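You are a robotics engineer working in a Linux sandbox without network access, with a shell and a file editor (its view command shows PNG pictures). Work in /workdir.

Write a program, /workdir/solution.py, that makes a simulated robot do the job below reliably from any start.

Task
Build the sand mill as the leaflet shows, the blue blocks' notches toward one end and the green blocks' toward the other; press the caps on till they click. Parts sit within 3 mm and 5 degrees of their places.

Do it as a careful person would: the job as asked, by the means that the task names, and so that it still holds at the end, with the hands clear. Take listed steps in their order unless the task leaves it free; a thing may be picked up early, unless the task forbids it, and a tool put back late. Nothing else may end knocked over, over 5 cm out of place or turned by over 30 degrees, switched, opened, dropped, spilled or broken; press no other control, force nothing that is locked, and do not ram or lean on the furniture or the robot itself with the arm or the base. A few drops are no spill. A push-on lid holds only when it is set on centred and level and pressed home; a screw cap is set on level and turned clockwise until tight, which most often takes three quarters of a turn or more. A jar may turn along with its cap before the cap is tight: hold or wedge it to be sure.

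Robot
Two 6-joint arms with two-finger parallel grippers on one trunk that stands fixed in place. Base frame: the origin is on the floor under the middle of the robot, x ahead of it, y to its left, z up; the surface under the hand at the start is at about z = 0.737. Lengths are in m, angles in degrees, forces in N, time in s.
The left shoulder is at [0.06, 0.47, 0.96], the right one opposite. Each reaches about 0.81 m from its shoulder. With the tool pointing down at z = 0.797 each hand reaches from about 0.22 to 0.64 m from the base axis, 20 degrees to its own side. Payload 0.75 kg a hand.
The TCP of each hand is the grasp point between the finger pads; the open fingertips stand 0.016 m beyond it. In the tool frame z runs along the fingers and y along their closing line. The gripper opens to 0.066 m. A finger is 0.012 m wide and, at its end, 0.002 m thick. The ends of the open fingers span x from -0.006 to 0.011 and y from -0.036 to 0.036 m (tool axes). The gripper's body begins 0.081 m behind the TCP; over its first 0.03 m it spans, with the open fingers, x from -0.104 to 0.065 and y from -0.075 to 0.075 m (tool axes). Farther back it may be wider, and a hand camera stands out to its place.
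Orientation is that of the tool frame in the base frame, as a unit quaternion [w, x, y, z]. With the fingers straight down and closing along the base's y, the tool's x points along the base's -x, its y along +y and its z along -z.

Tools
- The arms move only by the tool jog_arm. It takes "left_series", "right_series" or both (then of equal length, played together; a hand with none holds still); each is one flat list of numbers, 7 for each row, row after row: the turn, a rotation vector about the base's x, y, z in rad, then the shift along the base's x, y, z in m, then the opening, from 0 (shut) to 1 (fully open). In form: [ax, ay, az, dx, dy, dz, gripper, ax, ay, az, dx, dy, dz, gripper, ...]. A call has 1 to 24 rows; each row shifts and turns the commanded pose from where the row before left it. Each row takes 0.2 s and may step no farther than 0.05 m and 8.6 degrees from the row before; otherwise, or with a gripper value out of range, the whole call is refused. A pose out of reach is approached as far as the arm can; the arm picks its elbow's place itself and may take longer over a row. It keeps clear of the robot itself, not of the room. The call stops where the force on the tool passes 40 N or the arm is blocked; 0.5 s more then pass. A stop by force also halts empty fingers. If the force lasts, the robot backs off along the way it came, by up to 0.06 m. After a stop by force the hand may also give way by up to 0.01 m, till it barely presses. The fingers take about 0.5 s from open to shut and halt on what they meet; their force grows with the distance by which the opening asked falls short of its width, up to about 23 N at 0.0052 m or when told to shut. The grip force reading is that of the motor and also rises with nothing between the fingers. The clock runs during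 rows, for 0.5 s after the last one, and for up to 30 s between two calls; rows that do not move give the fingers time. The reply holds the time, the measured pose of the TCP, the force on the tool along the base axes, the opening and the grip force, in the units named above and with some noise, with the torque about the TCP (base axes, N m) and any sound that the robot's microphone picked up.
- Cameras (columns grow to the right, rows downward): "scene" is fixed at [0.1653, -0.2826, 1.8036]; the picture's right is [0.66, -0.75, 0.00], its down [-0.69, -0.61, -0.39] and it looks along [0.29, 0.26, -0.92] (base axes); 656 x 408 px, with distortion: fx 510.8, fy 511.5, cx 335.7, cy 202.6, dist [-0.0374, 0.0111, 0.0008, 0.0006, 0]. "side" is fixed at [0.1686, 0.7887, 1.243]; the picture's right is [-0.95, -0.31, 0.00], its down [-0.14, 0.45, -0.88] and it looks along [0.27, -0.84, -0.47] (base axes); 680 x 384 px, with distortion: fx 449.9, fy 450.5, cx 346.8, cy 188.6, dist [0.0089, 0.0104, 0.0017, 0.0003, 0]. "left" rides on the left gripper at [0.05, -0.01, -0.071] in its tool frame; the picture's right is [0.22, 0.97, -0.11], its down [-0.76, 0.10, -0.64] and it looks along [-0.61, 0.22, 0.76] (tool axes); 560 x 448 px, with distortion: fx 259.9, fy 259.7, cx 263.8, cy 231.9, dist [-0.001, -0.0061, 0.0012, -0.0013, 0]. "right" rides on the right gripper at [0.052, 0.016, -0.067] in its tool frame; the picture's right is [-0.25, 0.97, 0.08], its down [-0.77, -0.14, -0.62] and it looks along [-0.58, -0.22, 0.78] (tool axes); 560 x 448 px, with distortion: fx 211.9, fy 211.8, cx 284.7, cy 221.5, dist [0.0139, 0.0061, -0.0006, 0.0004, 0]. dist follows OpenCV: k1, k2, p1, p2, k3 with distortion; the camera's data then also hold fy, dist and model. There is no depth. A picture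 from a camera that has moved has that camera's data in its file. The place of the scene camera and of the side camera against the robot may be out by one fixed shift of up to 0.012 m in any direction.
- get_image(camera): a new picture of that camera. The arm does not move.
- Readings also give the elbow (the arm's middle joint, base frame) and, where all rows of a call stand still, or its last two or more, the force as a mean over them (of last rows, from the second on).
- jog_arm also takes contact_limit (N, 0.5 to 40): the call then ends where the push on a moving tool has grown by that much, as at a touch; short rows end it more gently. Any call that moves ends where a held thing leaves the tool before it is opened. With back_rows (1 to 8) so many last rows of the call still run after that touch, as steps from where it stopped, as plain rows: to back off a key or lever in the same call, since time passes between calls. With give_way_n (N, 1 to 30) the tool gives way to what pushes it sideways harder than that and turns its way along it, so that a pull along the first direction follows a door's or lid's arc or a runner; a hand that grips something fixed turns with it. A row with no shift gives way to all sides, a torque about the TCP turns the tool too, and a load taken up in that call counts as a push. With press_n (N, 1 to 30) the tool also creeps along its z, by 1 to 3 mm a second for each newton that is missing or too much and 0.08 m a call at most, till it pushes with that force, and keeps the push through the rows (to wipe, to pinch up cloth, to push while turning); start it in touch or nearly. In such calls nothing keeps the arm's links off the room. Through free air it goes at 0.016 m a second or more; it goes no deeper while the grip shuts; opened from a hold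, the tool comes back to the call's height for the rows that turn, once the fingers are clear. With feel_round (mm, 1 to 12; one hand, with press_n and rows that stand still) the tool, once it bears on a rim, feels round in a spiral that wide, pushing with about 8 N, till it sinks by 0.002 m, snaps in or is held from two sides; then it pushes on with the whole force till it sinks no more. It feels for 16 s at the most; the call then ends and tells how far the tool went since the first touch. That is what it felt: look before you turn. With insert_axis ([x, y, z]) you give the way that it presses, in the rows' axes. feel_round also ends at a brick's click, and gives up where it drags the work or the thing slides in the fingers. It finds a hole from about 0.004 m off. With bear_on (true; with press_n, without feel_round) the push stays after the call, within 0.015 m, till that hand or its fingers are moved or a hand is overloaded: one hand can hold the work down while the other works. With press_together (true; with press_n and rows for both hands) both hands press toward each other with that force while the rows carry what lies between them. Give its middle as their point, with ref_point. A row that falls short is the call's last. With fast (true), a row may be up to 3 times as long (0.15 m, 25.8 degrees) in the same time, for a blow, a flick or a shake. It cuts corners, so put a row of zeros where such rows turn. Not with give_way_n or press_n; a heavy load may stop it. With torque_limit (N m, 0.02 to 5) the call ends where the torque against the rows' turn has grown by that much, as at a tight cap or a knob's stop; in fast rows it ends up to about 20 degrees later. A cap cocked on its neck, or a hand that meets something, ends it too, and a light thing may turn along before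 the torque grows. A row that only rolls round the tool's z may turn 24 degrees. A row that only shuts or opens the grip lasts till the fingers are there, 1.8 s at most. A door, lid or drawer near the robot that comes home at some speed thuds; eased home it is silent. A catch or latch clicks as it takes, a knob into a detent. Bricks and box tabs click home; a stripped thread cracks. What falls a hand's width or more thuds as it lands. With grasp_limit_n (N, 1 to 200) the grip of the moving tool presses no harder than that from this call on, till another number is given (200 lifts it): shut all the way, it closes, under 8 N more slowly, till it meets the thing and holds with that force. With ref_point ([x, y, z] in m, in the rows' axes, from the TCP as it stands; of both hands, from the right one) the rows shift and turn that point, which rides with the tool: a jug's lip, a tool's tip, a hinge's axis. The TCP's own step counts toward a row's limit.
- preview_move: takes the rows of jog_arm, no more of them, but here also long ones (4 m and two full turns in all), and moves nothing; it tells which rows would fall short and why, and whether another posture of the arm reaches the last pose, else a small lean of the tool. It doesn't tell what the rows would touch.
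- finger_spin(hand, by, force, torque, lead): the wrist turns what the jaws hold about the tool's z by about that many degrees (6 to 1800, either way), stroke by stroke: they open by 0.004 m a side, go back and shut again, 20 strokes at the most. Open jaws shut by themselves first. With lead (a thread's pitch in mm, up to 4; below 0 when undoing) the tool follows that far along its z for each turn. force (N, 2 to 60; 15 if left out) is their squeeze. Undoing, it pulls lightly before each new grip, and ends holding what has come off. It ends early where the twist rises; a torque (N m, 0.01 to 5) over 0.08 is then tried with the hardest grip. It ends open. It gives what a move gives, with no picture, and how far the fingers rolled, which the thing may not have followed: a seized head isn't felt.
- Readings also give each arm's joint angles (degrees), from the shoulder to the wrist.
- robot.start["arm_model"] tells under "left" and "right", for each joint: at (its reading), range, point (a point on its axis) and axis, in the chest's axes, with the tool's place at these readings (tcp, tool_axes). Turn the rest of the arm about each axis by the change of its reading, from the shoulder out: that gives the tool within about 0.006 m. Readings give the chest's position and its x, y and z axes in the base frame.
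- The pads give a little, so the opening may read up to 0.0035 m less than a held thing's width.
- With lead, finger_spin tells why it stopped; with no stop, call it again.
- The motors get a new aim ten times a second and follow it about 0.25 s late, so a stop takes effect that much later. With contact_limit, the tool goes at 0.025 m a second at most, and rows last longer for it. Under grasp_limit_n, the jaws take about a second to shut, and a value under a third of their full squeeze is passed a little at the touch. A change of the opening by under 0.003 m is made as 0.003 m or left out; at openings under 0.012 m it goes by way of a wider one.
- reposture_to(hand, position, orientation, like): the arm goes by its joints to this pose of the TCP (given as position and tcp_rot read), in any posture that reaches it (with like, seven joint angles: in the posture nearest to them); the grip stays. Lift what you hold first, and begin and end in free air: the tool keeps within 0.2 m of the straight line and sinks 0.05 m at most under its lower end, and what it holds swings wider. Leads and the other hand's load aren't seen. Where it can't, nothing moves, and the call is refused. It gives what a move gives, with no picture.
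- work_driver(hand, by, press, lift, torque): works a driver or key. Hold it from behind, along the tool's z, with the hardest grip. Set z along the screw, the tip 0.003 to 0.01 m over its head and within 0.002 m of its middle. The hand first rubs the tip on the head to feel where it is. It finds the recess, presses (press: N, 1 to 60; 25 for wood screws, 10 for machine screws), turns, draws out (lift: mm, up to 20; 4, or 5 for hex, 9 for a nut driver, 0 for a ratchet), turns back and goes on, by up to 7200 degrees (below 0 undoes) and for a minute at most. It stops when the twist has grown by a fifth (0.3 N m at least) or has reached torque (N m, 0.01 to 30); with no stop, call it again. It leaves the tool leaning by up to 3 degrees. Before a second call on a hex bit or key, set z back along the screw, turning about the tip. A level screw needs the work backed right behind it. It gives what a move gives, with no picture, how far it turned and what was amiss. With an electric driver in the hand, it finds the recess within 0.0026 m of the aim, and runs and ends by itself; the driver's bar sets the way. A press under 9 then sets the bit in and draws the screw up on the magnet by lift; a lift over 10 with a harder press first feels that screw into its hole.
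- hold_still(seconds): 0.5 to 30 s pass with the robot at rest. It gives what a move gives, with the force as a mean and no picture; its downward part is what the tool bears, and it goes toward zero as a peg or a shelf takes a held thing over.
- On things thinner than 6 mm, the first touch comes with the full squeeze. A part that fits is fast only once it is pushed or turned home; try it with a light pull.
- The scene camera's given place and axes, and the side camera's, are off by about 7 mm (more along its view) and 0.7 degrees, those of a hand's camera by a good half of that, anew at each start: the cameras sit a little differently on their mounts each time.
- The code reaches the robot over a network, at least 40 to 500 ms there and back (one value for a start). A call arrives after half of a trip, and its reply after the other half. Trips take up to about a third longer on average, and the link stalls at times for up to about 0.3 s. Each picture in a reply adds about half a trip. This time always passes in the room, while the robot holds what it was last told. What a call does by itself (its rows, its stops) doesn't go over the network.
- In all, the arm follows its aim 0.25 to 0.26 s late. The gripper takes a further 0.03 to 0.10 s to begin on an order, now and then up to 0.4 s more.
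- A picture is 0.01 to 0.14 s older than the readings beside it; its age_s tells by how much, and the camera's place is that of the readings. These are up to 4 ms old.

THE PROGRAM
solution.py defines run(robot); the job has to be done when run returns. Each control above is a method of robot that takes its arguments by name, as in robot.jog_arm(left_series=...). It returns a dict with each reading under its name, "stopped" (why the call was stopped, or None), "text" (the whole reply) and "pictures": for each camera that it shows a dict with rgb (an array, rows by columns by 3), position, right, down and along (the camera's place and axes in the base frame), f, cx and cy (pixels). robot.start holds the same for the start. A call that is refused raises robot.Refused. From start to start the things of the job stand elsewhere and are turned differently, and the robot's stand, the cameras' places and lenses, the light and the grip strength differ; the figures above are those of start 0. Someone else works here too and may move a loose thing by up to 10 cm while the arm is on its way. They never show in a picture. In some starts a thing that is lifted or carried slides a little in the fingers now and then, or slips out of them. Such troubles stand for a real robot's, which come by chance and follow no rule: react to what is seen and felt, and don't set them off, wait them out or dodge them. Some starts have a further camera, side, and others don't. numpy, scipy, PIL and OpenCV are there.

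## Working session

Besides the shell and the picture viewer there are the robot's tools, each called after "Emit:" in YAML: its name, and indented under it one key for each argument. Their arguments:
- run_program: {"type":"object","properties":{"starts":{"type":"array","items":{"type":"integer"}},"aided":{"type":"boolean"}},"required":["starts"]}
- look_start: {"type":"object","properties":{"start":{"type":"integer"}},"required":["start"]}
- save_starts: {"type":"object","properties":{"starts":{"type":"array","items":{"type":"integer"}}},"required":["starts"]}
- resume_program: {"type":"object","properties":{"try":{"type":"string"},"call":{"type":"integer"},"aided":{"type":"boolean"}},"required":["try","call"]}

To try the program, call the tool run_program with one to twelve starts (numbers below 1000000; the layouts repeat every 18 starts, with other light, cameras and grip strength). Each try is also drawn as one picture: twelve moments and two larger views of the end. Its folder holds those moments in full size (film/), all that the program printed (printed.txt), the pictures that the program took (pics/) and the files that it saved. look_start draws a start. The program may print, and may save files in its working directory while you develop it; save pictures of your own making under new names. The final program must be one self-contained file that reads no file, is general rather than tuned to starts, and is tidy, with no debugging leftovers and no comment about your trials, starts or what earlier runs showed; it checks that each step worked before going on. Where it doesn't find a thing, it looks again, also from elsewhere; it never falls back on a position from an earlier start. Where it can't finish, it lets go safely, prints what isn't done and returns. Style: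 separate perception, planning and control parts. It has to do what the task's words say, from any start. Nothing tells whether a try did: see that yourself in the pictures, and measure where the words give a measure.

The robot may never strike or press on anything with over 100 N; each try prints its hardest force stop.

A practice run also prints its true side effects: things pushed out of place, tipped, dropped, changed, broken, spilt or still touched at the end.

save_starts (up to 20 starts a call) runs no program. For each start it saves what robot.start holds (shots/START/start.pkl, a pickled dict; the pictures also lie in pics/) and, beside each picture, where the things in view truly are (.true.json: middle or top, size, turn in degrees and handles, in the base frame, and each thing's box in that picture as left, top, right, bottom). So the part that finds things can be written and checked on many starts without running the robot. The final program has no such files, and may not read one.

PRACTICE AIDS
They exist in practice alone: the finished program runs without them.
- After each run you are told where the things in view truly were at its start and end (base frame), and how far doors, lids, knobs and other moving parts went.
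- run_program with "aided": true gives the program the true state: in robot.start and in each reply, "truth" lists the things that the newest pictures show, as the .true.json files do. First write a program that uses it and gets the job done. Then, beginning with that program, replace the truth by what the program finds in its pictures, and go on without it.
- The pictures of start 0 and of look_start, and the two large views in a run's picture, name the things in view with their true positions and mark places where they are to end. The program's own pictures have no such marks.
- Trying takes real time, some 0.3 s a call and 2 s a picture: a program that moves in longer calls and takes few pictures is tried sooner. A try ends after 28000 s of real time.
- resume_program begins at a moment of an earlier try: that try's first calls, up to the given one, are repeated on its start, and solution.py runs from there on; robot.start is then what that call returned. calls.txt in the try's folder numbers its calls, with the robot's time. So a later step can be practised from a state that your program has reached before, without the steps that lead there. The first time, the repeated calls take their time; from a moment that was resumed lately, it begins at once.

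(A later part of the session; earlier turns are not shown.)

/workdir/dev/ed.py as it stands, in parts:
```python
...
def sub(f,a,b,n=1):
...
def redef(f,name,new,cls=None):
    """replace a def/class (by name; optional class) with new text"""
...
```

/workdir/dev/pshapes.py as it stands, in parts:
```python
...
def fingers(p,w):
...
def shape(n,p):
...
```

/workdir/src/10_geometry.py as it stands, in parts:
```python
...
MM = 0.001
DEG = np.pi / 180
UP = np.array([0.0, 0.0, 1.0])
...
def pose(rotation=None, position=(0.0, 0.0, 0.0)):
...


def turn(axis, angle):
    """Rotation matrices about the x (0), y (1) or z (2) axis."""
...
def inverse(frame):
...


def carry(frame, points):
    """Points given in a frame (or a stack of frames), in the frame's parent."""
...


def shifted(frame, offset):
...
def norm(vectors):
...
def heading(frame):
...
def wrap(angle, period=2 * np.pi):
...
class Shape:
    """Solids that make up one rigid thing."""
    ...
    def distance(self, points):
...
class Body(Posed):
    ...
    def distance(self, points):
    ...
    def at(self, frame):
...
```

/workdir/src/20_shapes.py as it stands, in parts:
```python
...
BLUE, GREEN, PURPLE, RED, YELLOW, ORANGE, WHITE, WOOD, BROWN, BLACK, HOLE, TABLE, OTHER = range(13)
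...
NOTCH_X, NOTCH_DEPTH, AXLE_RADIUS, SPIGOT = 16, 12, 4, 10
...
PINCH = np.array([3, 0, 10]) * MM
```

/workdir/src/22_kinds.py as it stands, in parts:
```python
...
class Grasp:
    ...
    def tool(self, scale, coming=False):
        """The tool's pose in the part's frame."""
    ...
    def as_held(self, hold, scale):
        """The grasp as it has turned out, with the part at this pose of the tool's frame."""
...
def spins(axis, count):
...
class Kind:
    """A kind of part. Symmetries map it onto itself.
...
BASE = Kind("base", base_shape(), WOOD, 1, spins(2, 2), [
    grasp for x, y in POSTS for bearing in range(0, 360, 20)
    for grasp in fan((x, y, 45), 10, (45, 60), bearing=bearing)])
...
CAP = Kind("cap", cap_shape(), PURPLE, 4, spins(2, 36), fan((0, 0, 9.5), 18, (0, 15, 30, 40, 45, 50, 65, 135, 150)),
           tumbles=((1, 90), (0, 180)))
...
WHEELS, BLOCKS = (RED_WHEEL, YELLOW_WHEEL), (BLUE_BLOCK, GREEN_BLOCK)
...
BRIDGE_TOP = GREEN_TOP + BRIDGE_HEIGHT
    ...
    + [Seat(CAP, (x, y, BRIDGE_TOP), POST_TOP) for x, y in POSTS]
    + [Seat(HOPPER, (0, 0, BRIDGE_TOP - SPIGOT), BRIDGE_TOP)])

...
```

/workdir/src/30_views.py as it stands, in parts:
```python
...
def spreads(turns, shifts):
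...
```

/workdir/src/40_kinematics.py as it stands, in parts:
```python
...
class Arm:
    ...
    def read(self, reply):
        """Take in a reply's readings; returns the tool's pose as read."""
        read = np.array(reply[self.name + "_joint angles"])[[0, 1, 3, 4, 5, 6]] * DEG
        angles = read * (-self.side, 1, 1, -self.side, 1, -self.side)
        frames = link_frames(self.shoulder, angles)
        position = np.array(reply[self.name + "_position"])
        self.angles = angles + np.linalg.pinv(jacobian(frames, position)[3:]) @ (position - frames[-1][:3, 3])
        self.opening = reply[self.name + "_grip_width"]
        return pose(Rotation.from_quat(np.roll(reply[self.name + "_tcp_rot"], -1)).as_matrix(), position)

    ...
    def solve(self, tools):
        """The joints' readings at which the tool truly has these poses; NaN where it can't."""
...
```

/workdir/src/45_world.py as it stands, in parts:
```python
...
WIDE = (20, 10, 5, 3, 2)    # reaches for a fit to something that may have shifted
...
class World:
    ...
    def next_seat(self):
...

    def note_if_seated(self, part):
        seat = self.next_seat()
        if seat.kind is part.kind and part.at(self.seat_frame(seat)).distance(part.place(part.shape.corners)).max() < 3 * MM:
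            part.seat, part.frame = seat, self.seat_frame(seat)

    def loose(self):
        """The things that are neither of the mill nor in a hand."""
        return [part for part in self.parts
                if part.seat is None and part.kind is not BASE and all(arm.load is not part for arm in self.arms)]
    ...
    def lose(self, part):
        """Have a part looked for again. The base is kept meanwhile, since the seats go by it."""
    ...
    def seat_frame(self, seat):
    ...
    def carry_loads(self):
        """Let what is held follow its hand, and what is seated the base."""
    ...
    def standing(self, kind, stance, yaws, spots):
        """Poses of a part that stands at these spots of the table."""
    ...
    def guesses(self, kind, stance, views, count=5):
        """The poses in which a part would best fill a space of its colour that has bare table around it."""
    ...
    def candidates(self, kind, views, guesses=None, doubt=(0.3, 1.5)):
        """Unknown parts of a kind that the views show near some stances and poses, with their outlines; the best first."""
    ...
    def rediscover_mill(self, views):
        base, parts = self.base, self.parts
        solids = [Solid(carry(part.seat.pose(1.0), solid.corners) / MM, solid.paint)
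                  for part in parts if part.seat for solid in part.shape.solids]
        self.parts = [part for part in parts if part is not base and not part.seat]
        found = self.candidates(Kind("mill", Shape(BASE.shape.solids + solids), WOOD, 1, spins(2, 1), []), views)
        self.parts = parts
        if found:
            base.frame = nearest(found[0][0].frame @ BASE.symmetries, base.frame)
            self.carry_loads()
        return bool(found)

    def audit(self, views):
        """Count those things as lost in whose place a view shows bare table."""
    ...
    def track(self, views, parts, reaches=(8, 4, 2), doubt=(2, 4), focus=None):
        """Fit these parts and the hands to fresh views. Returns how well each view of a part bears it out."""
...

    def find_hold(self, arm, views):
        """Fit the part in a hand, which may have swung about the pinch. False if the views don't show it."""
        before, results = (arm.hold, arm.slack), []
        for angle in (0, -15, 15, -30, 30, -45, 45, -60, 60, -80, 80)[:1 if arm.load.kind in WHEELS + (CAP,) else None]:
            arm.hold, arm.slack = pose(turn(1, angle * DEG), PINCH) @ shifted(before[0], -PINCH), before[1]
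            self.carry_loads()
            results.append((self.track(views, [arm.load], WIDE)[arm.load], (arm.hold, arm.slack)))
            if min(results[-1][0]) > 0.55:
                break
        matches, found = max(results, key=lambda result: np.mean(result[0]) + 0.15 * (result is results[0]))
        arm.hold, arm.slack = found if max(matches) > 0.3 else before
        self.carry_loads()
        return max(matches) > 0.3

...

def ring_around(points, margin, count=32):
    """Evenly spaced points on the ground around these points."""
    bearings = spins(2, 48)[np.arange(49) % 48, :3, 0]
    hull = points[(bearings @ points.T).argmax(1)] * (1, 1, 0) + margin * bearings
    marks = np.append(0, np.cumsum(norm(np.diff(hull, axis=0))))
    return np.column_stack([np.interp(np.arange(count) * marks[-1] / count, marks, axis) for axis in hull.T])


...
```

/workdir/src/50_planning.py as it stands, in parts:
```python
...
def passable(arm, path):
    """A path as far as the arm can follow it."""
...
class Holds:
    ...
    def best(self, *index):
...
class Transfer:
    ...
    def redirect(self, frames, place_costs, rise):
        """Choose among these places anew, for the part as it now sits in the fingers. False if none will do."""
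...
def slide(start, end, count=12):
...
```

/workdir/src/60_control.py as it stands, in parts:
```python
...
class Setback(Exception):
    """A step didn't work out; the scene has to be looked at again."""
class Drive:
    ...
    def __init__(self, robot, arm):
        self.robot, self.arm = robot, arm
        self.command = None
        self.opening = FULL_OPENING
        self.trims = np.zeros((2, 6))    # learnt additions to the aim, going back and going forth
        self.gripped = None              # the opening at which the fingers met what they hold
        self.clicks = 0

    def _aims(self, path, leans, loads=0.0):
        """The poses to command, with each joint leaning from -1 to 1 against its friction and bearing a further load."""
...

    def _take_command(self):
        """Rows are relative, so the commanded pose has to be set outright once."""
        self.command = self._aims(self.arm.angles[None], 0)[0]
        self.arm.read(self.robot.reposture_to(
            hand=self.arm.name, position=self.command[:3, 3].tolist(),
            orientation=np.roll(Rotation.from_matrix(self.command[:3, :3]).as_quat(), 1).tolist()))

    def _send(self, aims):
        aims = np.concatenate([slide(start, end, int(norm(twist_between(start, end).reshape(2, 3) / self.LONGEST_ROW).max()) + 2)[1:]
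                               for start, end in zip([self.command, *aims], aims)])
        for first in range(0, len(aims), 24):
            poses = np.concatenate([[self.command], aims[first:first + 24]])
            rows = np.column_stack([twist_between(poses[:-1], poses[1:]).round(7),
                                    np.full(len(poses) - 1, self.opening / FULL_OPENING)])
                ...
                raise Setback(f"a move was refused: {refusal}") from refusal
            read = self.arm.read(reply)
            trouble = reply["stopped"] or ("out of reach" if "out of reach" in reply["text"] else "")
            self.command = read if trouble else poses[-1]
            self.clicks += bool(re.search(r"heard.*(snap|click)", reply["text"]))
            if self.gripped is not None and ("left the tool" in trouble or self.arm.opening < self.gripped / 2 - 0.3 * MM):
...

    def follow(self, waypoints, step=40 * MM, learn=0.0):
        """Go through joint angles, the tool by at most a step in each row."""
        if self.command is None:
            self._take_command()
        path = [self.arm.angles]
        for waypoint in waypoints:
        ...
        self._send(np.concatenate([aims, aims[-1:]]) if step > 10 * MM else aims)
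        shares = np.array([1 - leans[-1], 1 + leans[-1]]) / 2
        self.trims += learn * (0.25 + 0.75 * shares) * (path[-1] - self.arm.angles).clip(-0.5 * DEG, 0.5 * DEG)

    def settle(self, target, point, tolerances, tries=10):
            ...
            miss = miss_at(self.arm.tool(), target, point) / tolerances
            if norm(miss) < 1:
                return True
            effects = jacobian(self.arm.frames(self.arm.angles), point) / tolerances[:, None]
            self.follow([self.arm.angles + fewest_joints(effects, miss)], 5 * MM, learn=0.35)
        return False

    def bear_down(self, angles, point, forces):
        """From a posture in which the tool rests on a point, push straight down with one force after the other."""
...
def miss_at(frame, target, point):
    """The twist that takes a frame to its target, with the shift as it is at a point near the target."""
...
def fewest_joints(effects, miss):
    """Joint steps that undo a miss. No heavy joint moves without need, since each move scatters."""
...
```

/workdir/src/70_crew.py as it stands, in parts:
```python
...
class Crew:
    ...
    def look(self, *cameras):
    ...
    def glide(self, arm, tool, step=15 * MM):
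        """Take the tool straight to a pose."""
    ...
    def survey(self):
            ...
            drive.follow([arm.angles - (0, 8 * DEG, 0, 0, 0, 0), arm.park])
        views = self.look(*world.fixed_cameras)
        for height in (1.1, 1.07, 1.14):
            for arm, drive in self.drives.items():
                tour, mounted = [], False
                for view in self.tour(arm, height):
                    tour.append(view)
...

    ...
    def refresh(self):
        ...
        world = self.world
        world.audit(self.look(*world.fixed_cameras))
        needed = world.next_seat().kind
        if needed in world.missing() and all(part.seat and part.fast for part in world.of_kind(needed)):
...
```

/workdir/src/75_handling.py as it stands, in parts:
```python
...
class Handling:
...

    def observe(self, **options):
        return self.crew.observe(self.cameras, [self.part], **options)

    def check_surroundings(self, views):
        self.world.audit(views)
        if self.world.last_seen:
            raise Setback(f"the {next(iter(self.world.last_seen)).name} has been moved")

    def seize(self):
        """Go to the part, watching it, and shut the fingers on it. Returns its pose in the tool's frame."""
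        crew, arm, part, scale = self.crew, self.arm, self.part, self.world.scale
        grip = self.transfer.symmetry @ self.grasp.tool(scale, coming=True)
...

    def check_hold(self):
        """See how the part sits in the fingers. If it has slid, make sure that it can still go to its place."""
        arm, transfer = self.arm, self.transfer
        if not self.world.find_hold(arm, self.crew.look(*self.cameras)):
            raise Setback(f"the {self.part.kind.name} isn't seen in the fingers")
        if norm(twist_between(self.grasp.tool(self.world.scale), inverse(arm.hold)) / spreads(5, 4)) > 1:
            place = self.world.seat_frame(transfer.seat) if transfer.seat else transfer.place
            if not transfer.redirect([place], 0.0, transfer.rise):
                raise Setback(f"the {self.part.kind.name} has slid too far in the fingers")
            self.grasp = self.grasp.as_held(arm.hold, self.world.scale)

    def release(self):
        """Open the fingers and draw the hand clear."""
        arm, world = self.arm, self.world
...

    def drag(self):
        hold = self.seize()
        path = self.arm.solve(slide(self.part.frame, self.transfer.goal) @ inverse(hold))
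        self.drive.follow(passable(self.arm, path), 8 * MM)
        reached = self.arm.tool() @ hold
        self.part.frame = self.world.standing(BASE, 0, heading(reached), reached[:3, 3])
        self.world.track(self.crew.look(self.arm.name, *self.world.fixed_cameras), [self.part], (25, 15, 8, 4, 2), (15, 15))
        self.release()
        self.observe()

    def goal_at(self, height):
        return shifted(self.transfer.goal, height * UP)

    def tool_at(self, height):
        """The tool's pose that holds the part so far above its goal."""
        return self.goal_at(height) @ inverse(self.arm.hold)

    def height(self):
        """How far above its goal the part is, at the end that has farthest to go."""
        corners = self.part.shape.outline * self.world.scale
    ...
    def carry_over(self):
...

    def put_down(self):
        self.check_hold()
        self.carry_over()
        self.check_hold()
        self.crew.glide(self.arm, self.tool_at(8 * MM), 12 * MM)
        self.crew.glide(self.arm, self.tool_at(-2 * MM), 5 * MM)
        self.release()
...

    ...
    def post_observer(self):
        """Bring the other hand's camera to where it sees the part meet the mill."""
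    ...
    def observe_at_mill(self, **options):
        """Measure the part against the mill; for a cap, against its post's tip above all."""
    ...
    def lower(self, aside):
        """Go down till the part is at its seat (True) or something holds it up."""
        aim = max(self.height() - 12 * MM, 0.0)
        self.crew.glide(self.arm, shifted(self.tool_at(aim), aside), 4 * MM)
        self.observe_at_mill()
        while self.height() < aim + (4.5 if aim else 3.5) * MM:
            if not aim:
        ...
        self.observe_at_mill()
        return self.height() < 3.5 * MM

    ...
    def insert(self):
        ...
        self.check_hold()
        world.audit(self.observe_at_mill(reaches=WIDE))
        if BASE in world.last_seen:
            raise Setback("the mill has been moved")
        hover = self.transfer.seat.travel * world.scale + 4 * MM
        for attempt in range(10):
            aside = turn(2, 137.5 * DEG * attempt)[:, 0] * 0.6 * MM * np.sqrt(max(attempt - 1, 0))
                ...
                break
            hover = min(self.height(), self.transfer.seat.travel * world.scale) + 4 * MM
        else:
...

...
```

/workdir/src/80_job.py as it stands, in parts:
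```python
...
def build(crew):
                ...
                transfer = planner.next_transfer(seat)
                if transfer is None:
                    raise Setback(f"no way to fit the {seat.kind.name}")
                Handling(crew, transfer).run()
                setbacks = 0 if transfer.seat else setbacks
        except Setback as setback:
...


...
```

```bash
cd /workdir && export OMP_NUM_THREADS=1 OPENBLAS_NUM_THREADS=1; cat > /tmp/e.py <<'E'
import sys; sys.path.insert(0,'dev')
from ed import *
# ---- drive
sub('60','''        self.command = None
''','''        self.command, self.in_command = None, False    # the commanded pose, and whether it is known for sure
''')
redef('60','_take_command','''
    def _set_command(self, command):
        """Rows are relative, and long moves and stops shift their sum; this sets the commanded pose outright."""
        self.command = command
        with contextlib.suppress(self.robot.Refused):
            self.arm.read(self.robot.reposture_to(
                hand=self.arm.name, position=command[:3, 3].tolist(), like=self.arm.readings,
                orientation=np.roll(Rotation.from_matrix(command[:3, :3]).as_quat(), 1).tolist()))
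            self.in_command = True
''')
sub('60','''    def _send(self, aims):
''','''    def _send(self, aims):
        if not self.in_command:
            self._set_command(self._aims(self.arm.angles[None], 0)[0])
''')
sub('60','''            read = self.arm.read(reply)
''','''            self.arm.read(reply)
''')
sub('60','''            self.command = read if trouble else poses[-1]
''','''            self.command, self.in_command = poses[-1], not trouble
''')
sub('60','''        if self.command is None:
            self._take_command()
''','')
sub('60','''        shares = np.array([1 - leans[-1], 1 + leans[-1]]) / 2
        self.trims += learn * (0.25 + 0.75 * shares) * (path[-1] - self.arm.angles).clip(-0.5 * DEG, 0.5 * DEG)
''','''        if step > 20 * MM:
            self._set_command(self.command)
        shares = np.array([1 - leans[-1], 1 + leans[-1]]) / 2
        self.trims += learn * (0.25 + 0.75 * shares) * (path[-1] - self.arm.angles).clip(-0.5 * DEG, 0.5 * DEG)
        self.trims = self.trims.clip(-0.7 * DEG, 0.7 * DEG)
''')
sub('60','''            self.follow([self.arm.angles + fewest_joints(effects, miss)], 5 * MM, learn=0.35)
        return False
''','''            self.follow([self.arm.angles + fewest_joints(effects, miss)], 5 * MM, learn=0.35)
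            if norm(miss_at(self.arm.tool(), target, point)[3:]) > 9 * MM:
                raise Setback(f"something is in the {self.arm.name} hand's way")
''')
sub('60','''            if norm(miss) < 1:
                return True
''','''            if norm(miss) < 1:
                return
''')
sub('40','''        read = np.array(reply[self.name + "_joint angles"])[[0, 1, 3, 4, 5, 6]] * DEG
        angles = read * (-self.side, 1, 1, -self.side, 1, -self.side)
''','''        self.readings = [float(angle) for angle in reply[self.name + "_joint angles"]]
        angles = np.delete(self.readings, 2) * DEG * (-self.side, 1, 1, -self.side, 1, -self.side)
''')
# ---- world
redef('45','note_if_seated','''
    def note_if_seated(self, part):
        seat = self.next_seat()
        frame, corners = self.seat_frame(seat), part.place(part.shape.corners)
        height = (part.middle - part.at(frame).middle).clip(-2.5 * MM, 2.5 * MM) * UP
        if seat.kind is part.kind and part.at(frame).distance(corners - height).max() < 3 * MM:
            part.seat, part.frame = seat, frame
''')
redef('45','find_hold','''
    def refit(self, views, part, guesses):
        """Fit a part from one guessed pose after the other, and keep the best. False if the views bear out none."""
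        def assume(frame, slacks):
            part.frame = frame
            for arm, slack in zip(self.arms, slacks):
                arm.slack = slack
                if arm.load is part:
                    arm.hold = inverse(arm.tool()) @ frame

        before, results = (part.frame, [arm.slack for arm in self.arms]), []
        for guess in guesses:
            assume(guess, before[1])
            matches = self.track(views, [part], WIDE)[part]
            results.append((matches, (part.frame, [arm.slack for arm in self.arms])))
            if min(matches) > 0.55:
                break
        matches, found = max(results, key=lambda result: np.mean(result[0]) + 0.1 * (result is results[0]))
        assume(*(found if borne_out(part, matches) else before))
        return borne_out(part, matches)

    def find_hold(self, arm, views):
        """Fit the part in a hand, which may have slid down or swung about the pinch."""
        self.carry_loads()
        swings = (0,) if arm.load.kind in WHEELS + (CAP,) else (0, -15, 15, -30, 30, -45, 45, -60, 60, -80, 80)
        return self.refit(views, arm.load, [
            shifted(arm.tool() @ pose(turn(1, swing * DEG), PINCH) @ shifted(arm.hold, -PINCH), -drop * MM * UP)
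            for swing in swings for drop in (0, 8, 16)[:3 if abs(swing) < 40 else 1]])
''')
sub('45','''def ring_around(''','''def borne_out(part, matches):
    """Whether some view shows a part well enough where it is thought to be. A wheel's vanes blur its outline."""
    return max(matches) > (0.3 if part.kind in WHEELS else 0.47)


def ring_around(''')
sub('45','''        found = self.candidates(Kind("mill", Shape(BASE.shape.solids + solids), WOOD, 1, spins(2, 1), []), views)
''','''        mill = Kind("mill", Shape(BASE.shape.solids + solids), WOOD, 1, spins(2, 1), [])
        found = self.candidates(mill, views, [(0, frame) for frame in [base.frame, *self.guesses(mill, 0, views)]])
''')
sub('22','''BRIDGE_TOP - SPIGOT), BRIDGE_TOP)''','''BRIDGE_TOP - SPIGOT + 1.8), BRIDGE_TOP)''')
# ---- crew
redef('70','observe','''
    def observe(self, cameras, part, landmarks=(), **options):
        """Bring the pose of a part up to date, and that of the mill if some of its parts are given as landmarks."""
        world, views = self.world, self.look(*cameras)
        matches = world.track(views, [part, *landmarks], **options)
        for arm in world.arms:
            if arm.load is part and not borne_out(part, matches[part]) and world.find_hold(arm, views):
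                matches = world.track(views, [part, *landmarks], **options)
        if landmarks and not any(borne_out(each, matches[each]) for each in landmarks):
            world.lose(world.base)
            raise Setback("the mill isn't where it was")
        if not borne_out(part, matches[part]):
            raise Setback(f"the {part.kind.name} isn't where it was")
        return views
''')
sub('70','''        world.audit(self.look(*world.fixed_cameras))
''','''        views = self.look(*world.fixed_cameras)
        world.audit(views)
        if not world.refit(views, world.base, [world.base.frame]):
            world.lose(world.base)
''')
sub('75','''self.crew.observe(self.cameras, [self.part], **options)''','''self.crew.observe(self.cameras, self.part, **options)''')
redef('75','check_hold','''
    def check_hold(self):
        """See how the part sits in the fingers. If it has slid, make sure that it can still go to its place."""
        arm, transfer = self.arm, self.transfer
        if not self.world.find_hold(arm, self.crew.look(*self.cameras)):
            raise Setback(f"the {self.part.kind.name} isn't seen in the fingers")
        slid = miss_at(inverse(arm.hold), self.grasp.tool(self.world.scale), self.grasp.spot * self.world.scale)
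        if norm(slid / spreads(5, 4)) > 1:
            place = self.world.seat_frame(transfer.seat) if transfer.seat else transfer.place
            if (transfer.seat and norm(slid[3:]) > 7 * MM) or not transfer.redirect([place], 0.0, transfer.rise):
                raise Setback(f"the {self.part.kind.name} has slid too far in the fingers")
            self.grasp = self.grasp.as_held(arm.hold, self.world.scale)
''')
redef('75','drag','''
    def drag(self):
        """Slide the base by a post, a little raised. It may swivel in the fingers, so it is watched on the way."""
        world, arm, base = self.world, self.arm, self.part
        hold = self.seize()
        tools = shifted(slide(base.frame, self.transfer.goal) @ inverse(hold), 6 * MM * UP)
        for leg in np.array_split(passable(arm, arm.solve(tools)), 3):
            self.drive.follow([arm.angles, *leg], 8 * MM)
            self.crew.glide(arm, shifted(arm.tool(), (base.frame - arm.tool() @ hold)[2, 3] * UP), 4 * MM)
            carried, post = arm.tool() @ hold, carry(arm.tool(), PINCH[None])[0]
            swivelled = pose(turn(2, np.array([0, -12, 12, -24, 24, -36, 36]) * DEG), post) @ shifted(carried, -post)
            base.frame = world.standing(BASE, 0, heading(carried), carried[:3, 3])
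            if not world.refit(self.crew.look(arm.name), base, world.standing(BASE, 0, heading(swivelled), swivelled[:, :3, 3])):
                raise Setback("the base hasn't followed the hand")
            if abs(wrap(heading(base.frame) - heading(carried))) > 12 * DEG:
                break
        self.release()
        self.observe(reaches=WIDE)
''')
sub('75','''        world.audit(self.observe_at_mill(reaches=WIDE))
        if BASE in world.last_seen:
            raise Setback("the mill has been moved")
        hover = self.transfer.seat.travel * world.scale + 4 * MM
''','''        world.audit(self.observe_at_mill(reaches=WIDE))
        hover = self.transfer.seat.travel * world.scale + 6 * MM
''')
sub('75','''            hover = min(self.height(), self.transfer.seat.travel * world.scale) + 4 * MM''','''            hover = min(self.height(), self.transfer.seat.travel * world.scale) + 6 * MM''')
sub('75','''        aim = max(self.height() - 12 * MM, 0.0)''','''        aim = max(self.height() - 14 * MM, 0.0)''')
sub('75','''        while self.height() < aim + (4.5 if aim else 3.5) * MM:''','''        while self.height() < aim + 4.5 * MM:''')
sub('75','''        return self.height() < 3.5 * MM''','''        return self.height() < 4.5 * MM''')
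E
python3 /tmp/e.py; sed -n '/^def pose/,/^def inverse/p' src/10_geometry.py; sed -n 1,22p src/20_shapes.py; sed -n '/^def cap_shape/,/^def /p' src/20_shapes.py; grep -n "settle(" src/*; cat dev/build.py
```

```text
def pose(rotation=None, position=(0.0, 0.0, 0.0)):
    rotation = np.eye(3) if rotation is None else np.asarray(rotation)
    position = np.asarray(position, float)
    result = np.zeros(np.broadcast_shapes(rotation.shape[:-2], position.shape[:-1]) + (4, 4))
    result[..., :3, :3], result[..., :3, 3], result[..., 3, 3] = rotation, position, 1.0
    return result


def turn(axis, angle):
    """Rotation matrices about the x (0), y (1) or z (2) axis."""
    angle = np.asarray(angle, float)
    i, j = (axis + 1) % 3, (axis + 2) % 3
    result = np.zeros(angle.shape + (3, 3))
    result[..., axis, axis] = 1.0
    result[..., i, i] = result[..., j, j] = np.cos(angle)
    result[..., j, i] = np.sin(angle)
    result[..., i, j] = -np.sin(angle)
    return result


def inverse(frame):


# =====================================================================================
# Models: the parts of the kit at their nominal size, and the robot's hand (mm)
# =====================================================================================

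BLUE, GREEN, PURPLE, RED, YELLOW, ORANGE, WHITE, WOOD, BROWN, BLACK, HOLE, TABLE, OTHER = range(13)
SIGNS = (-1, 1)
POST_X, POST_Y, POST_TOP = 46, 36, 191.5
PLATE_TOP, BLUE_HEIGHT, GREEN_HEIGHT, BRIDGE_HEIGHT = 16, 52, 78, 36
NOTCH_X, NOTCH_DEPTH, AXLE_RADIUS, SPIGOT = 16, 12, 4, 10
REST_SLOTS = (-45.3, 50.8)
POSTS = [(a * POST_X, b * POST_Y) for a in SIGNS for b in SIGNS]


def hole(x, y, height):
    return lathe([(5.6, -0.02), (5.6, height + 0.02)], HOLE, (x, y, 0))


def base_shape():
    post = [(5, PLATE_TOP), (5, POST_TOP - 2.5), (3.6, POST_TOP)]
    return Shape([box((-100, 100), (-65, 65), (0, PLATE_TOP), WOOD)]
def cap_shape():
    return Shape([lathe([(9, 0), (9, 12.5), (7, 16.3), (3.5, 18.2)], PURPLE)], 5 * MM)


def rest_shape():
src/60_control.py:86:    def settle(self, target, point, tolerances, tries=10):
src/75_handling.py:63:                self.drive.settle(target, target[:3, 3], spreads(2, 1), tries=5)
src/75_handling.py:66:        self.drive.settle(target, target[:3, 3], spreads(2.5, 2), tries=4)
src/75_handling.py:207:            self.drive.settle(shifted(self.tool_at(height), aside), self.goal_at(height)[:3, 3], tolerances, tries=6)
import sys,glob,time,os
# build.py [final] [extra files...]
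a=sys.argv[1:]; s=''.join(open(f).read() for f in sorted(glob.glob('/workdir/src/*.py')))
if a[:1]!=['final']:
    tag=time.strftime('%d%H%M%S'); s+=''.join(open('/workdir/dev/'+f+'.py').read() for f in a+['hooks'])+f'BUILD="{tag}"\n'
    os.makedirs('/workdir/old/builds',exist_ok=True); open(f'/workdir/old/builds/{tag}.py','w').write(s)
open('/workdir/solution.py','w').write(s); compile(s,'solution.py','exec'); print(len(s.splitlines()),'lines')
```

```bash
cd /workdir && export OMP_NUM_THREADS=1 OPENBLAS_NUM_THREADS=1; cat > /tmp/e.py <<'E'
import sys; sys.path.insert(0,'dev')
from ed import *
redef('75','observe','''
    def observe(self, **options):
        views = self.crew.observe(self.cameras, self.part, **options)
        if self.arm.load and norm(self.slippage() / spreads(11, 9)) > 1:
            raise Setback(f"the {self.part.kind.name} has slid in the fingers")
        return views

    def slippage(self):
        scale = self.world.scale
        return miss_at(inverse(self.arm.hold), self.grasp.tool(scale), self.grasp.spot * scale)
''')
redef('75','check_hold','''
    def check_hold(self):
        """See how the part sits in the fingers. If it has slid (True), make sure that it can still go to its place."""
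        arm, transfer = self.arm, self.transfer
        if not self.world.find_hold(arm, self.crew.look(arm.name)):
            raise Setback(f"the {self.part.kind.name} isn't seen in the fingers")
        if norm(self.slippage() / spreads(5, 4)) < 1:
            return False
        place = self.world.seat_frame(transfer.seat) if transfer.seat else transfer.place
        if (transfer.seat and norm(self.slippage()[3:]) > 7 * MM) or not transfer.redirect([place], 0.0, transfer.rise):
            raise Setback(f"the {self.part.kind.name} has slid too far in the fingers")
        self.grasp = self.grasp.as_held(arm.hold, self.world.scale)
        return True
''')
sub('75','''    def put_down(self):
        self.check_hold()
        self.carry_over()
        self.check_hold()
''','''    def bring(self):
        self.check_hold()
        self.carry_over()
        if self.check_hold():
            self.carry_over()

    def put_down(self):
        self.bring()
''')
sub('75','''        self.check_hold()
        self.carry_over()
        self.post_observer()
        self.check_hold()
''','''        self.bring()
        self.post_observer()
''')
sub('80','''                if transfer is None:
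''','''                if transfer is None:
                    for part in [part for part in world.loose() if part.kind is seat.kind][:1]:
                        world.lose(part)
''')
E
python3 /tmp/e.py; python3 dev/build.py; cat dev/sum.py
```

```text
2530 lines
import sys,re,glob
for r in sys.argv[1:]:
  for d in sorted(glob.glob('/workdir/runs/%03d_start%s'%(int(r.split('_')[0]),r.split('_')[1] if '_' in r else '*'))):
    out=[]
    for l in open(d+'/log.txt'):
        w=l.split()
        if 'TRANSFER' in l:
            m=re.search(r'TRANSFER (.*) (left|right) (seat|table).*tilt (\d+)',l); out.append(' %s:%s%s%s%s'%(w[0],'*'*(m[3]=='table'),m[1][:3],m[2][0].upper(),m[4]))
        elif w[2:3]==['align']: out.append("'")
        elif 'snap' in l: snap=1; out.append('+')
        elif w[2:3]==['bear'] and out[-1]=='+': out.append(w[3])
        elif 'SETBACK' in l:
            t=' !%s'%' '.join(w[3:])[:50]
            if t!=out[-1]: out+=[' @'+w[0],t]
        elif 'heard' in l: out.append(' <%s>'%re.search(r"heard: ([^']*)",l)[1])
        elif w[2:3]==['found']: out.append(' {'+' '.join(w[3:5])+'}')
        elif w[2:3] in(['push_home'],['set_aside'],['lay_down'],['Traceback']): out.append(' '+w[2].upper())
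    print(d.split('/')[-1],''.join(out))
```

Emit:
run_program:
  starts: [4,109,110,117]
  aided: true

```text
start 4: the program ran to its end; ended at 1046 s after 744 calls; force stops 0; side effects: none; picture: runs/019_start4/film.png
truly, at the start (base frame, m): mill base middle [0.508, -0.058, 0.834], turned -52.0 degrees; blue side block middle [0.619, 0.274, 0.769], turned 157.0 degrees; blue side block middle [0.351, 0.128, 0.769], turned -86.0 degrees; green side block middle [0.458, 0.167, 0.781], turned 83.0 degrees; green side block middle [0.619, 0.174, 0.781], turned -88.0 degrees; red paddle wheel middle [0.452, -0.244, 0.793], turned 89.0 degrees; yellow paddle wheel middle [0.449, -0.333, 0.793], turned 89.0 degrees; mill bridge middle [0.628, -0.306, 0.762], turned 103.0 degrees; sand hopper middle [0.565, -0.479, 0.771], turned -30.0 degrees; post cap middle [0.481, 0.321, 0.754], turned -44.0 degrees; post cap middle [0.56, 0.343, 0.754], turned -119.0 degrees; post cap middle [0.763, 0.303, 0.754], turned -21.0 degrees; post cap middle [0.356, 0.415, 0.754], turned 117.0 degrees; wheel rest middle [0.45, -0.286, 0.772], turned -91.0 degrees
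truly, at the end (base frame, m): mill base middle [0.397, -0.053, 0.834], turned -95.0 degrees; blue side block middle [0.429, -0.057, 0.784], turned 85.0 degrees; blue side block middle [0.363, -0.051, 0.784], turned 85.0 degrees; green side block middle [0.43, -0.057, 0.845], turned 85.0 degrees; green side block middle [0.364, -0.05, 0.845], turned 85.0 degrees; red paddle wheel middle [0.397, -0.039, 0.801], turned -95.0 degrees; yellow paddle wheel middle [0.397, -0.068, 0.873], turned -96.0 degrees; mill bridge middle [0.397, -0.053, 0.897], turned 85.0 degrees; sand hopper middle [0.565, -0.479, 0.771], turned -30.0 degrees; post cap middle [0.481, 0.321, 0.754], turned -44.0 degrees; post cap middle [0.426, -0.099, 0.923], turned -155.0 degrees; post cap middle [0.434, -0.014, 0.923], turned -87.0 degrees; post cap middle [0.359, -0.093, 0.923], turned -31.0 degrees; wheel rest middle [0.45, -0.286, 0.772], turned -91.0 degrees
truly, parts that move: sand pail handle turns from 93 (shut) to -93 (open) degrees: 93 at the start, 93 to 93 on the way, 93 at the end
Setback: the cap isn't where it was
Setback: no way to fit the cap
Setback: no way to fit the cap
Setback: no way to fit the cap
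Setback: no way to fit the cap
Setback: no way to fit the cap
Setback: no way to fit the cap
Setback: no way to fit the cap
Setback: no way to fit the cap
Setback: no way to fit the cap
Setback: no way to fit the cap
Not fitted: cap, hopper
cpu 114 pics 279 calls 744 setbacks 11

start 109: the program ran to its end; ended at 1094 s after 619 calls; force stops 0; side effects: none; picture: runs/019_start109/film.png
truly, at the start (base frame, m): mill base middle [0.486, -0.051, 0.835], turned -20.0 degrees; blue side block middle [0.27, 0.145, 0.77], turned -77.0 degrees; blue side block middle [0.463, 0.111, 0.77], turned -127.0 degrees; green side block middle [0.343, 0.162, 0.782], turned 119.0 degrees; green side block middle [0.597, 0.239, 0.782], turned 166.0 degrees; red paddle wheel middle [0.289, -0.307, 0.794], turned 88.0 degrees; yellow paddle wheel middle [0.286, -0.395, 0.794], turned 88.0 degrees; mill bridge middle [0.456, -0.336, 0.763], turned 135.0 degrees; sand hopper middle [0.386, -0.466, 0.772], turned 102.0 degrees; post cap middle [0.285, 0.002, 0.755], turned 178.0 degrees; post cap middle [0.398, 0.389, 0.755], turned 0.0 degrees; post cap middle [0.568, 0.139, 0.755], turned -127.0 degrees; post cap middle [0.313, 0.288, 0.755], turned 69.0 degrees; wheel rest middle [0.287, -0.349, 0.773], turned -92.0 degrees
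truly, at the end (base frame, m): mill base middle [0.398, -0.057, 0.835], turned -22.0 degrees; blue side block middle [0.41, -0.027, 0.785], turned 158.0 degrees; blue side block middle [0.386, -0.088, 0.785], turned 158.0 degrees; green side block middle [0.385, -0.088, 0.845], turned 158.0 degrees; green side block middle [0.41, -0.026, 0.845], turned 158.0 degrees; red paddle wheel middle [0.385, -0.051, 0.802], turned 158.0 degrees; yellow paddle wheel middle [0.411, -0.064, 0.874], turned 159.0 degrees; mill bridge middle [0.398, -0.058, 0.898], turned 158.0 degrees; sand hopper middle [0.397, -0.058, 0.933], turned -22.0 degrees; post cap middle [0.45, -0.042, 0.923], turned 177.0 degrees; post cap middle [0.425, -0.104, 0.923], turned -99.0 degrees; post cap middle [0.346, -0.072, 0.923], turned -101.0 degrees; post cap middle [0.371, -0.011, 0.923], turned -39.0 degrees; wheel rest middle [0.287, -0.35, 0.773], turned -92.0 degrees
truly, parts that move: sand pail handle turns from 93 (shut) to -93 (open) degrees: 93 at the start, 93 to 93 on the way, 93 at the end
The sand mill is built.
cpu 69 pics 221 calls 619 setbacks 0

start 110: the program ran to its end; ended at 1163 s after 789 calls; force stops 0; side effects: none; picture: runs/019_start110/film.png
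truly, at the start (base frame, m): mill base middle [0.504, -0.17, 0.838], turned -11.0 degrees; blue side block middle [0.254, 0.028, 0.772], turned -88.0 degrees; blue side block middle [0.467, 0.001, 0.772], turned 173.0 degrees; green side block middle [0.548, 0.114, 0.785], turned -144.0 degrees; green side block middle [0.428, 0.146, 0.785], turned 3.0 degrees; red paddle wheel middle [0.329, -0.296, 0.797], turned 90.0 degrees; yellow paddle wheel middle [0.329, -0.386, 0.797], turned 90.0 degrees; mill bridge middle [0.519, -0.359, 0.765], turned -136.0 degrees; sand hopper middle [0.562, -0.5, 0.774], turned 132.0 degrees; post cap middle [0.462, 0.362, 0.757], turned -2.0 degrees; post cap middle [0.443, 0.221, 0.757], turned 24.0 degrees; post cap middle [0.306, 0.289, 0.757], turned 5.0 degrees; post cap middle [0.261, 0.131, 0.757], turned -125.0 degrees; wheel rest middle [0.329, -0.338, 0.775], turned -90.0 degrees
truly, at the end (base frame, m): mill base middle [0.313, -0.028, 0.838], turned -92.0 degrees; blue side block middle [0.347, -0.029, 0.787], turned 88.0 degrees; blue side block middle [0.28, -0.027, 0.787], turned 87.0 degrees; green side block middle [0.28, -0.027, 0.849], turned 87.0 degrees; green side block middle [0.347, -0.03, 0.849], turned 88.0 degrees; red paddle wheel middle [0.313, -0.014, 0.804], turned -92.0 degrees; yellow paddle wheel middle [0.313, -0.044, 0.878], turned 87.0 degrees; mill bridge middle [0.314, -0.028, 0.902], turned 88.0 degrees; sand hopper middle [0.314, -0.027, 0.938], turned -92.0 degrees; post cap middle [0.345, -0.073, 0.928], turned 178.0 degrees; post cap middle [0.282, 0.017, 0.928], turned 42.0 degrees; post cap middle [0.349, 0.014, 0.928], turned 130.0 degrees; post cap middle [0.278, -0.07, 0.928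], turned -12.0 degrees; wheel rest middle [0.329, -0.339, 0.775], turned -90.0 degrees
truly, parts that move: sand pail handle turns from 93 (shut) to -93 (open) degrees: 93 at the start, 93 to 93 on the way, 93 at the end
Setback: the cap isn't seen in the fingers
Setback: no way to fit the cap
Setback: no way to fit the cap
The sand mill is built.
cpu 100 pics 284 calls 789 setbacks 4

start 117: the program ran to its end; ended at 1007 s after 769 calls; force stops 0; side effects: none; picture: runs/019_start117/film.png
truly, at the start (base frame, m): mill base middle [0.341, -0.154, 0.844], turned 155.0 degrees; blue side block middle [0.529, -0.083, 0.774], turned 82.0 degrees; blue side block middle [0.394, 0.05, 0.774], turned 75.0 degrees; green side block middle [0.468, 0.065, 0.787], turned 94.0 degrees; green side block middle [0.292, 0.078, 0.787], turned -108.0 degrees; red paddle wheel middle [0.275, -0.409, 0.8], turned 83.0 degrees; yellow paddle wheel middle [0.263, -0.504, 0.8], turned 83.0 degrees; mill bridge middle [0.444, -0.453, 0.766], turned 141.0 degrees; sand hopper middle [0.447, -0.673, 0.776], turned 123.0 degrees; post cap middle [0.543, 0.075, 0.757], turned -86.0 degrees; post cap middle [0.617, 0.14, 0.757], turned 108.0 degrees; post cap middle [0.604, 0.067, 0.757], turned 86.0 degrees; post cap middle [0.407, 0.234, 0.757], turned -173.0 degrees; wheel rest middle [0.269, -0.454, 0.777], turned -97.0 degrees
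truly, at the end (base frame, m): mill base middle [0.258, -0.003, 0.844], turned 87.0 degrees; blue side block middle [0.294, -0.005, 0.79], turned 87.0 degrees; blue side block middle [0.222, -0.001, 0.79], turned 87.0 degrees; green side block middle [0.223, -0.001, 0.855], turned 87.0 degrees; green side block middle [0.294, -0.005, 0.855], turned 87.0 degrees; red paddle wheel middle [0.258, 0.013, 0.808], turned 87.0 degrees; yellow paddle wheel middle [0.258, -0.019, 0.886], turned -93.0 degrees; mill bridge middle [0.258, -0.003, 0.912], turned -93.0 degrees; sand hopper middle [0.259, -0.003, 0.95], turned -93.0 degrees; post cap middle [0.22, -0.047, 0.94], turned -139.0 degrees; post cap middle [0.297, 0.041, 0.94], turned 22.0 degrees; post cap middle [0.225, 0.045, 0.94], turned 59.0 degrees; post cap middle [0.292, -0.051, 0.94], turned -108.0 degrees; wheel rest middle [0.269, -0.454, 0.777], turned -97.0 degrees
truly, parts that move: sand pail handle turns from 93 (shut) to -93 (open) degrees: 93 at the start, 93 to 93 on the way, 93 at the end
Setback: right arm: the part slipped out of the fingers
Setback: right arm: the part slipped out of the fingers
Setback: the hopper has slid too far in the fingers
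The sand mill is built.
cpu 91 pics 293 calls 769 setbacks 3
```

```bash
cd /workdir && python3 dev/sum.py 19; for r in 4 109 110 117; do echo == $r; awk '/TRANSFER base/{f=1} /TRANSFER [^b]|TRANSFER bl|TRANSFER br/{f=0} f' runs/019_start$r/log.txt | awk '/grip 0/{g=1} /TRANSFER/{g=0;print} g&&/see/' | cut -c1-90 | head -14; done; grep -n -A12 "SETBACK the cap isn't" runs/019_start4/log.txt | cut -c1-200; grep -B6 -A10 "SETBACK the cap isn't" runs/019_start110/log.txt | cut -c1-200
```

```text
019_start109  70:*basR45 91:bluR39' 131:*bluL0 155:bluL47' 192:redR4' 232:greL29' 273:greL47' 318:yelR12' 349:briR0' 386:capR14'+18 434:capL49''+18 479:capL15'+12 514:capL14''+12 579:hopR15'
019_start110  70:*basR45 91:*bluL0 113:*basR45 135:*bluL0 156:bluL56' 205:*bluL14 230:bluL48' 272:redR8' 305:greL15'' 359:greL30' 402:yelR6' 434:briR14' 471:capL15 @483 !the cap isn't seen in the fingers SET_ASIDE @484 !the cap isn't seen in the fingers LAY_DOWN {True 2} 512:capL15'+12 559:capL15'+12 604:capL0''+18 @668 !no way to fit the cap {True 2} @691 !no way to fit the cap {True 0} 710:capL0'+24 753:hopR0'
019_start117  71:*greL0 89:*basR45 111:*basR45 132:*basR45 152:bluR47''' 210:*bluL0 236:bluL30'''' 309:redR10' 352:greL15'' 404:greL15' 446:yelR5' 484:briR15' 519:capL15'+12 552:capL15'+18 585:capL30'+18 620:capL49'+12 652:hopR0 @663 !right arm: the part slipped out of the fingers {True 0} 685:hopR0 @692 !right arm: the part slipped out of the fingers {True 0} 714:hopR15 @722 !the hopper has slid too far in the fingers SET_ASIDE 733:hopR15'
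019_start4  71:*basL45 95:bluL29' 134:*bluL0 157:bluL47' 194:redR9' 229:greL44' 266:*greL40 286:greL29' 322:yelR3' 371:briR15' 404:capL49 @412 !the cap isn't where it was {True 2} 435:capL49'+18 476:capL30'+12 510:capL50''''+12 @584 !no way to fit the cap {True 2} @607 !no way to fit the cap {True 2} @625 !no way to fit the cap {True 2} @642 !no way to fit the cap {True 2} @659 !no way to fit the cap {True 2} @676 !no way to fit the cap {True 2} @693 !no way to fit the cap {True 2} @710 !no way to fit the cap {True 2} @727 !no way to fit the cap {True 2} @744 !no way to fit the cap
== 4
  71 100 TRANSFER base left table cost 6.4 from [509. -50.2] to [395. -50.] spot [46. -36.
  84 149 see l bas 86 d[0.6 1.8 -3.3] e[1.5 3.7 -1.2]1.1 slack[-0.1 0.3 0.5]
  87 152 see l bas 88 d[1.4 1.5 -4.2] e[1. 3.2 -2.2]0.4 slack[-0.2 0.6 -0.1]
  90 156 see l bas 85 d[1.8 1. -4.7] e[-0.7 3.9 -2.2]0.2 slack[-0.3 0.8 -0.2]
  93 160 see l bas 85 d[0.2 -0.4 -0.6] e[-1.1 2.3 -1.3]0.4 slack[-0.1 0.6 0.5]
  95 160 see ss bas 81/73 d[-0.2 0.3 3.5] e[-0.7 5.9 -1.3]0.2
== 109
  70 124 TRANSFER base right table cost 1.0 from [483.7 -48.4] to [395. -50.] spot [46. 36
  80 174 see r bas 92 d[-0.8 0.2 -0.5] e[-2.6 1. -1.8]0.4 slack[-0. 0.1 0.9]
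  83 179 see r bas 93 d[-2.1 0.7 -1.3] e[-2.4 1.7 -1.8]0.1 slack[-0.1 0.2 0.3]
  86 184 see r bas 93 d[-2.1 0.7 -1.4] e[-2.4 1. -2.8]1.0 slack[-0.1 0.3 -0.2]
  89 189 see r bas 91 d[-0.2 -0.3 0. ] e[-1.8 1. -1.9]-0.2 slack[-0.1 0.2 0.9]
  91 189 see ss bas 95/78 d[0. -0.4 0.1] e[-2.1 1.2 -1.9]-0.1
== 110
  70 106 TRANSFER base right table cost 1.8 from [509.3 -166.1] to [370. -100.] spot [46. 
  80 154 see r bas 72 d[0.2 4.8 -1.2] e[5. 3.7 -0.9]0.5 slack[-0.4 0.1 0.8]
  83 159 see r bas 18 d[-0.9 4. -1.7] e[0.3 10.4 -0.8]7.3 slack[-0.6 0.2 -0. ]
  83 159 see r bas 67 d[4.2 5.2 2.3] e[3.8 3.1 -0.9]0.4 slack[-0.7 -0.1 0.6]
  86 163 see r bas 18 d[0.2 2.8 -0.4] e[-0.9 15.6 -0.9]12.0 slack[-0.8 -0.1 -0.1]
  86 163 see r bas 65 d[0.7 6.4 -1.8] e[4. 2.8 -0.9]0.4 slack[-1.1 0.1 0.6]
  89 167 see r bas 80 d[0.2 0.2 -0.1] e[4.2 2.7 -0.9]0.7 slack[-0.8 0. 0.8]
  91 167 see ss bas 84/52 d[0.1 1.3 -0.2] e[5.6 2.5 -0.9]0.8
 113 200 TRANSFER base right table cost 2.4 from [379.6 -115.4] to [320. -25.] spot [-46. 
 124 218 see r bas 97 d[0.6 -0.4 0.3] e[5.7 2.2 -0.9]-0.1 slack[-0. 0. 1.4]
 127 222 see r bas 97 d[1.5 -0.6 1.1] e[5.7 1.2 -0.9]0.4 slack[0. -0.1 1.3]
 130 227 see r bas 97 d[3.2 -1.8 0.8] e[5.6 1.1 -0.9]0.3 slack[0.2 -0.1 1.2]
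 133 231 see r bas 97 d[-0.1 -0.3 0.2] e[5.3 1.4 -0.9]0.2 slack[0.2 -0.1 1.8]
 135 231 see ss bas 77/77 d[0.2 -1.1 1.3] e[4.2 2.8 -0.9]0.4
== 117
  89 153 TRANSFER base right table cost 8.3 from [341.7 -154.1] to [270. 25.] spot [-46. -
 100 171 see r bas 17 d[1.1 -2.5 -0.8] e[-0.2 7.1 -1.5]-6.8 slack[0.2 0.1 1. ]
 100 171 see r bas 10 d[-0.2 0.5 -0.3] e[5.7 19.6 -1.4]-20.0 slack[-0. 0. 0.9]
 100 171 see r bas 92 d[-3.6 0.2 3.3] e[2.2 -1.1 -1.4]0.5 slack[-0. -0.3 0.7]
 103 175 see r bas 29 d[1.5 2.1 -2.6] e[8.9 6.1 -2.4]-9.6 slack[-0.2 0. 0.4]
 103 175 see r bas 13 d[-0.1 0.8 -1.3] e[15.7 16.8 -2.4]-23.2 slack[-0.1 -0.1 0.7]
 103 175 see r bas 93 d[-0.8 0.4 0.8] e[1.3 -1.2 -2.4]0.2 slack[-0. -0.3 0.6]
 106 180 see r bas 11 d[0.7 0.9 -1.6] e[13.4 3.7 -1.4]-14.0 slack[-0.1 -0. 0.5]
 106 180 see r bas 13 d[1.2 -0.9 -0.4] e[22.9 9.5 -1.4]-25.4 slack[0. -0.2 0.2]
 106 180 see r bas 95 d[2.8 -1.8 -1.2] e[0.5 -2.7 -1.5]0.2 slack[0.1 -0.1 1.6]
 109 184 see r bas 96 d[-0.1 -0.2 -0. ] e[0.3 -2.7 -1.5]0.1 slack[0.1 -0.1 1.8]
 111 184 see ss bas 95/79 d[0.3 -0.1 1.7] e[0.2 -0.9 -1.5]0.4
 111 184 TRANSFER base right table cost 1.0 from [255.2 13. ] to [270. 25.] spot [-46. -36
 121 199 see r bas 91 d[3.6 -2.5 -2. ] e[0.7 -1.9 -1.5]0.0 slack[0.2 0.2 1.6]
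266: 412 581 !!SETBACK the cap isn't where it was
267- 412 581 back_out
268- 412 581 release
269- 413 582 grip 30.6 -> 31.1
270- 416 584 see ss bas 65 d[0.8 -0.2 -0.1] e[3.2 5.4 -1.3]2.0
271- 416 584 FIND cap
272- 435 615 found True 2 [476.7 329. 752.5] e[-4.3 8. -1.5] TRUE [([0.481, 0.321, 0.754], -44.0, 0), ([0.56, 0.343, 0.754], -119.0, 0), ([0.763, 0.303, 0.754], -21.0, 0), ([0.356, 0.415, 0.754], 117.
273- 435 615 TRANSFER cap left seat cost 10.6 from [556.5 351. ] to [430.2 -92.9] spot [0. 0. 9.5] tilt 49 lean 0
274- 435 615 seize
275- 439 624 see l cap 85 d[-0. 0.7 -1.3] e[-2.8 6.8 -1.4] slack[-0.1 0.1 0.9]
276- 440 626 glide z762 miss [-0.1 0.2 -0.1 -0.4 -0.3 -0.9] F [-7.4 0.1 5.3]
277- 441 626 see l cap 57 d[0. 0. 0.2] e[-2.8 7. -1.4] slack[-0. 0.1 0.6]
278- 441 626 settle 0 [-0.2 0.2 -0.1 -0.4 -0. -0.6]
 481 722 grip 0.0 -> 16.1
 482 724 glide z800 miss [0.5 0.6 -0.1 -1.9 1.4 -3. ] F [5. -3. -4.2]
 482 724 insert
 483 724 see l cap 0 d[0. -0. 0. -0.9 0.2 1.2] e[3.6 2.9 -2.4] slack[-0.1 0. 0.4]
 483 724 see l cap 0 d[0. 0. 0. -1.6 0.5 -1.4] e[4.4 1.8 -8.1] slack[-0.1 0. 0.4]
 483 724 see l cap 0 d[0. 0. 0. -3.1 0.6 -2.1] e[5.1 0.4 -15.8] slack[-0.1 0. 0.4]
 483 724 !!SETBACK the cap isn't seen in the fingers
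 483 724 back_out
 483 724 set_aside
 483 724 put_down
 484 724 see l cap 0 d[0. -0. 0. -0.4 0.1 0.3] e[3.4 3.1 -1.5] slack[-0.1 0. 0.4]
 484 724 see l cap 0 d[-0. 0. 0. -2. 0. -1.] e[4.1 1.4 -8.6] slack[-0.1 0. 0.4]
 484 724 see l cap 41 d[0. 0. 0. -3.2 0.2 -1.8] e[4.8 0.2 -16.1] slack[-0.1 0. 0.4]
 484 724 !!SETBACK the cap isn't seen in the fingers
 484 724 lay_down
 485 737 glide z795 miss [0.2 0.3 0.2 0.1 -0.2 -1.1] F [1.4 -0.6 2.7]
 486 738 glide z788 miss [-0. 0. 0.1 -0.1 0.2 -0.2] F [0.6 -1. 3.4]
 487 740 glide z781 miss [0. 0. -0.1 -0.2 0. 0. ] F [1. -1. 2.7]
 488 741 glide z772 miss [0. -0. -0. 0. 0.1 -0.9] F [1.9 0.3 3. ]
 489 742 glide z765 miss [0.1 0.1 -0.1 -0.1 0.4 0. ] F [-2.3 1.2 4.4]
 489 742 release
 490 744 grip 30.8 -> 30.8
 493 746 see ss bas 34/70 d[0. 0. 0.] e[4.7 3.4 -0.9]-0.0
 493 746 FIND cap
```

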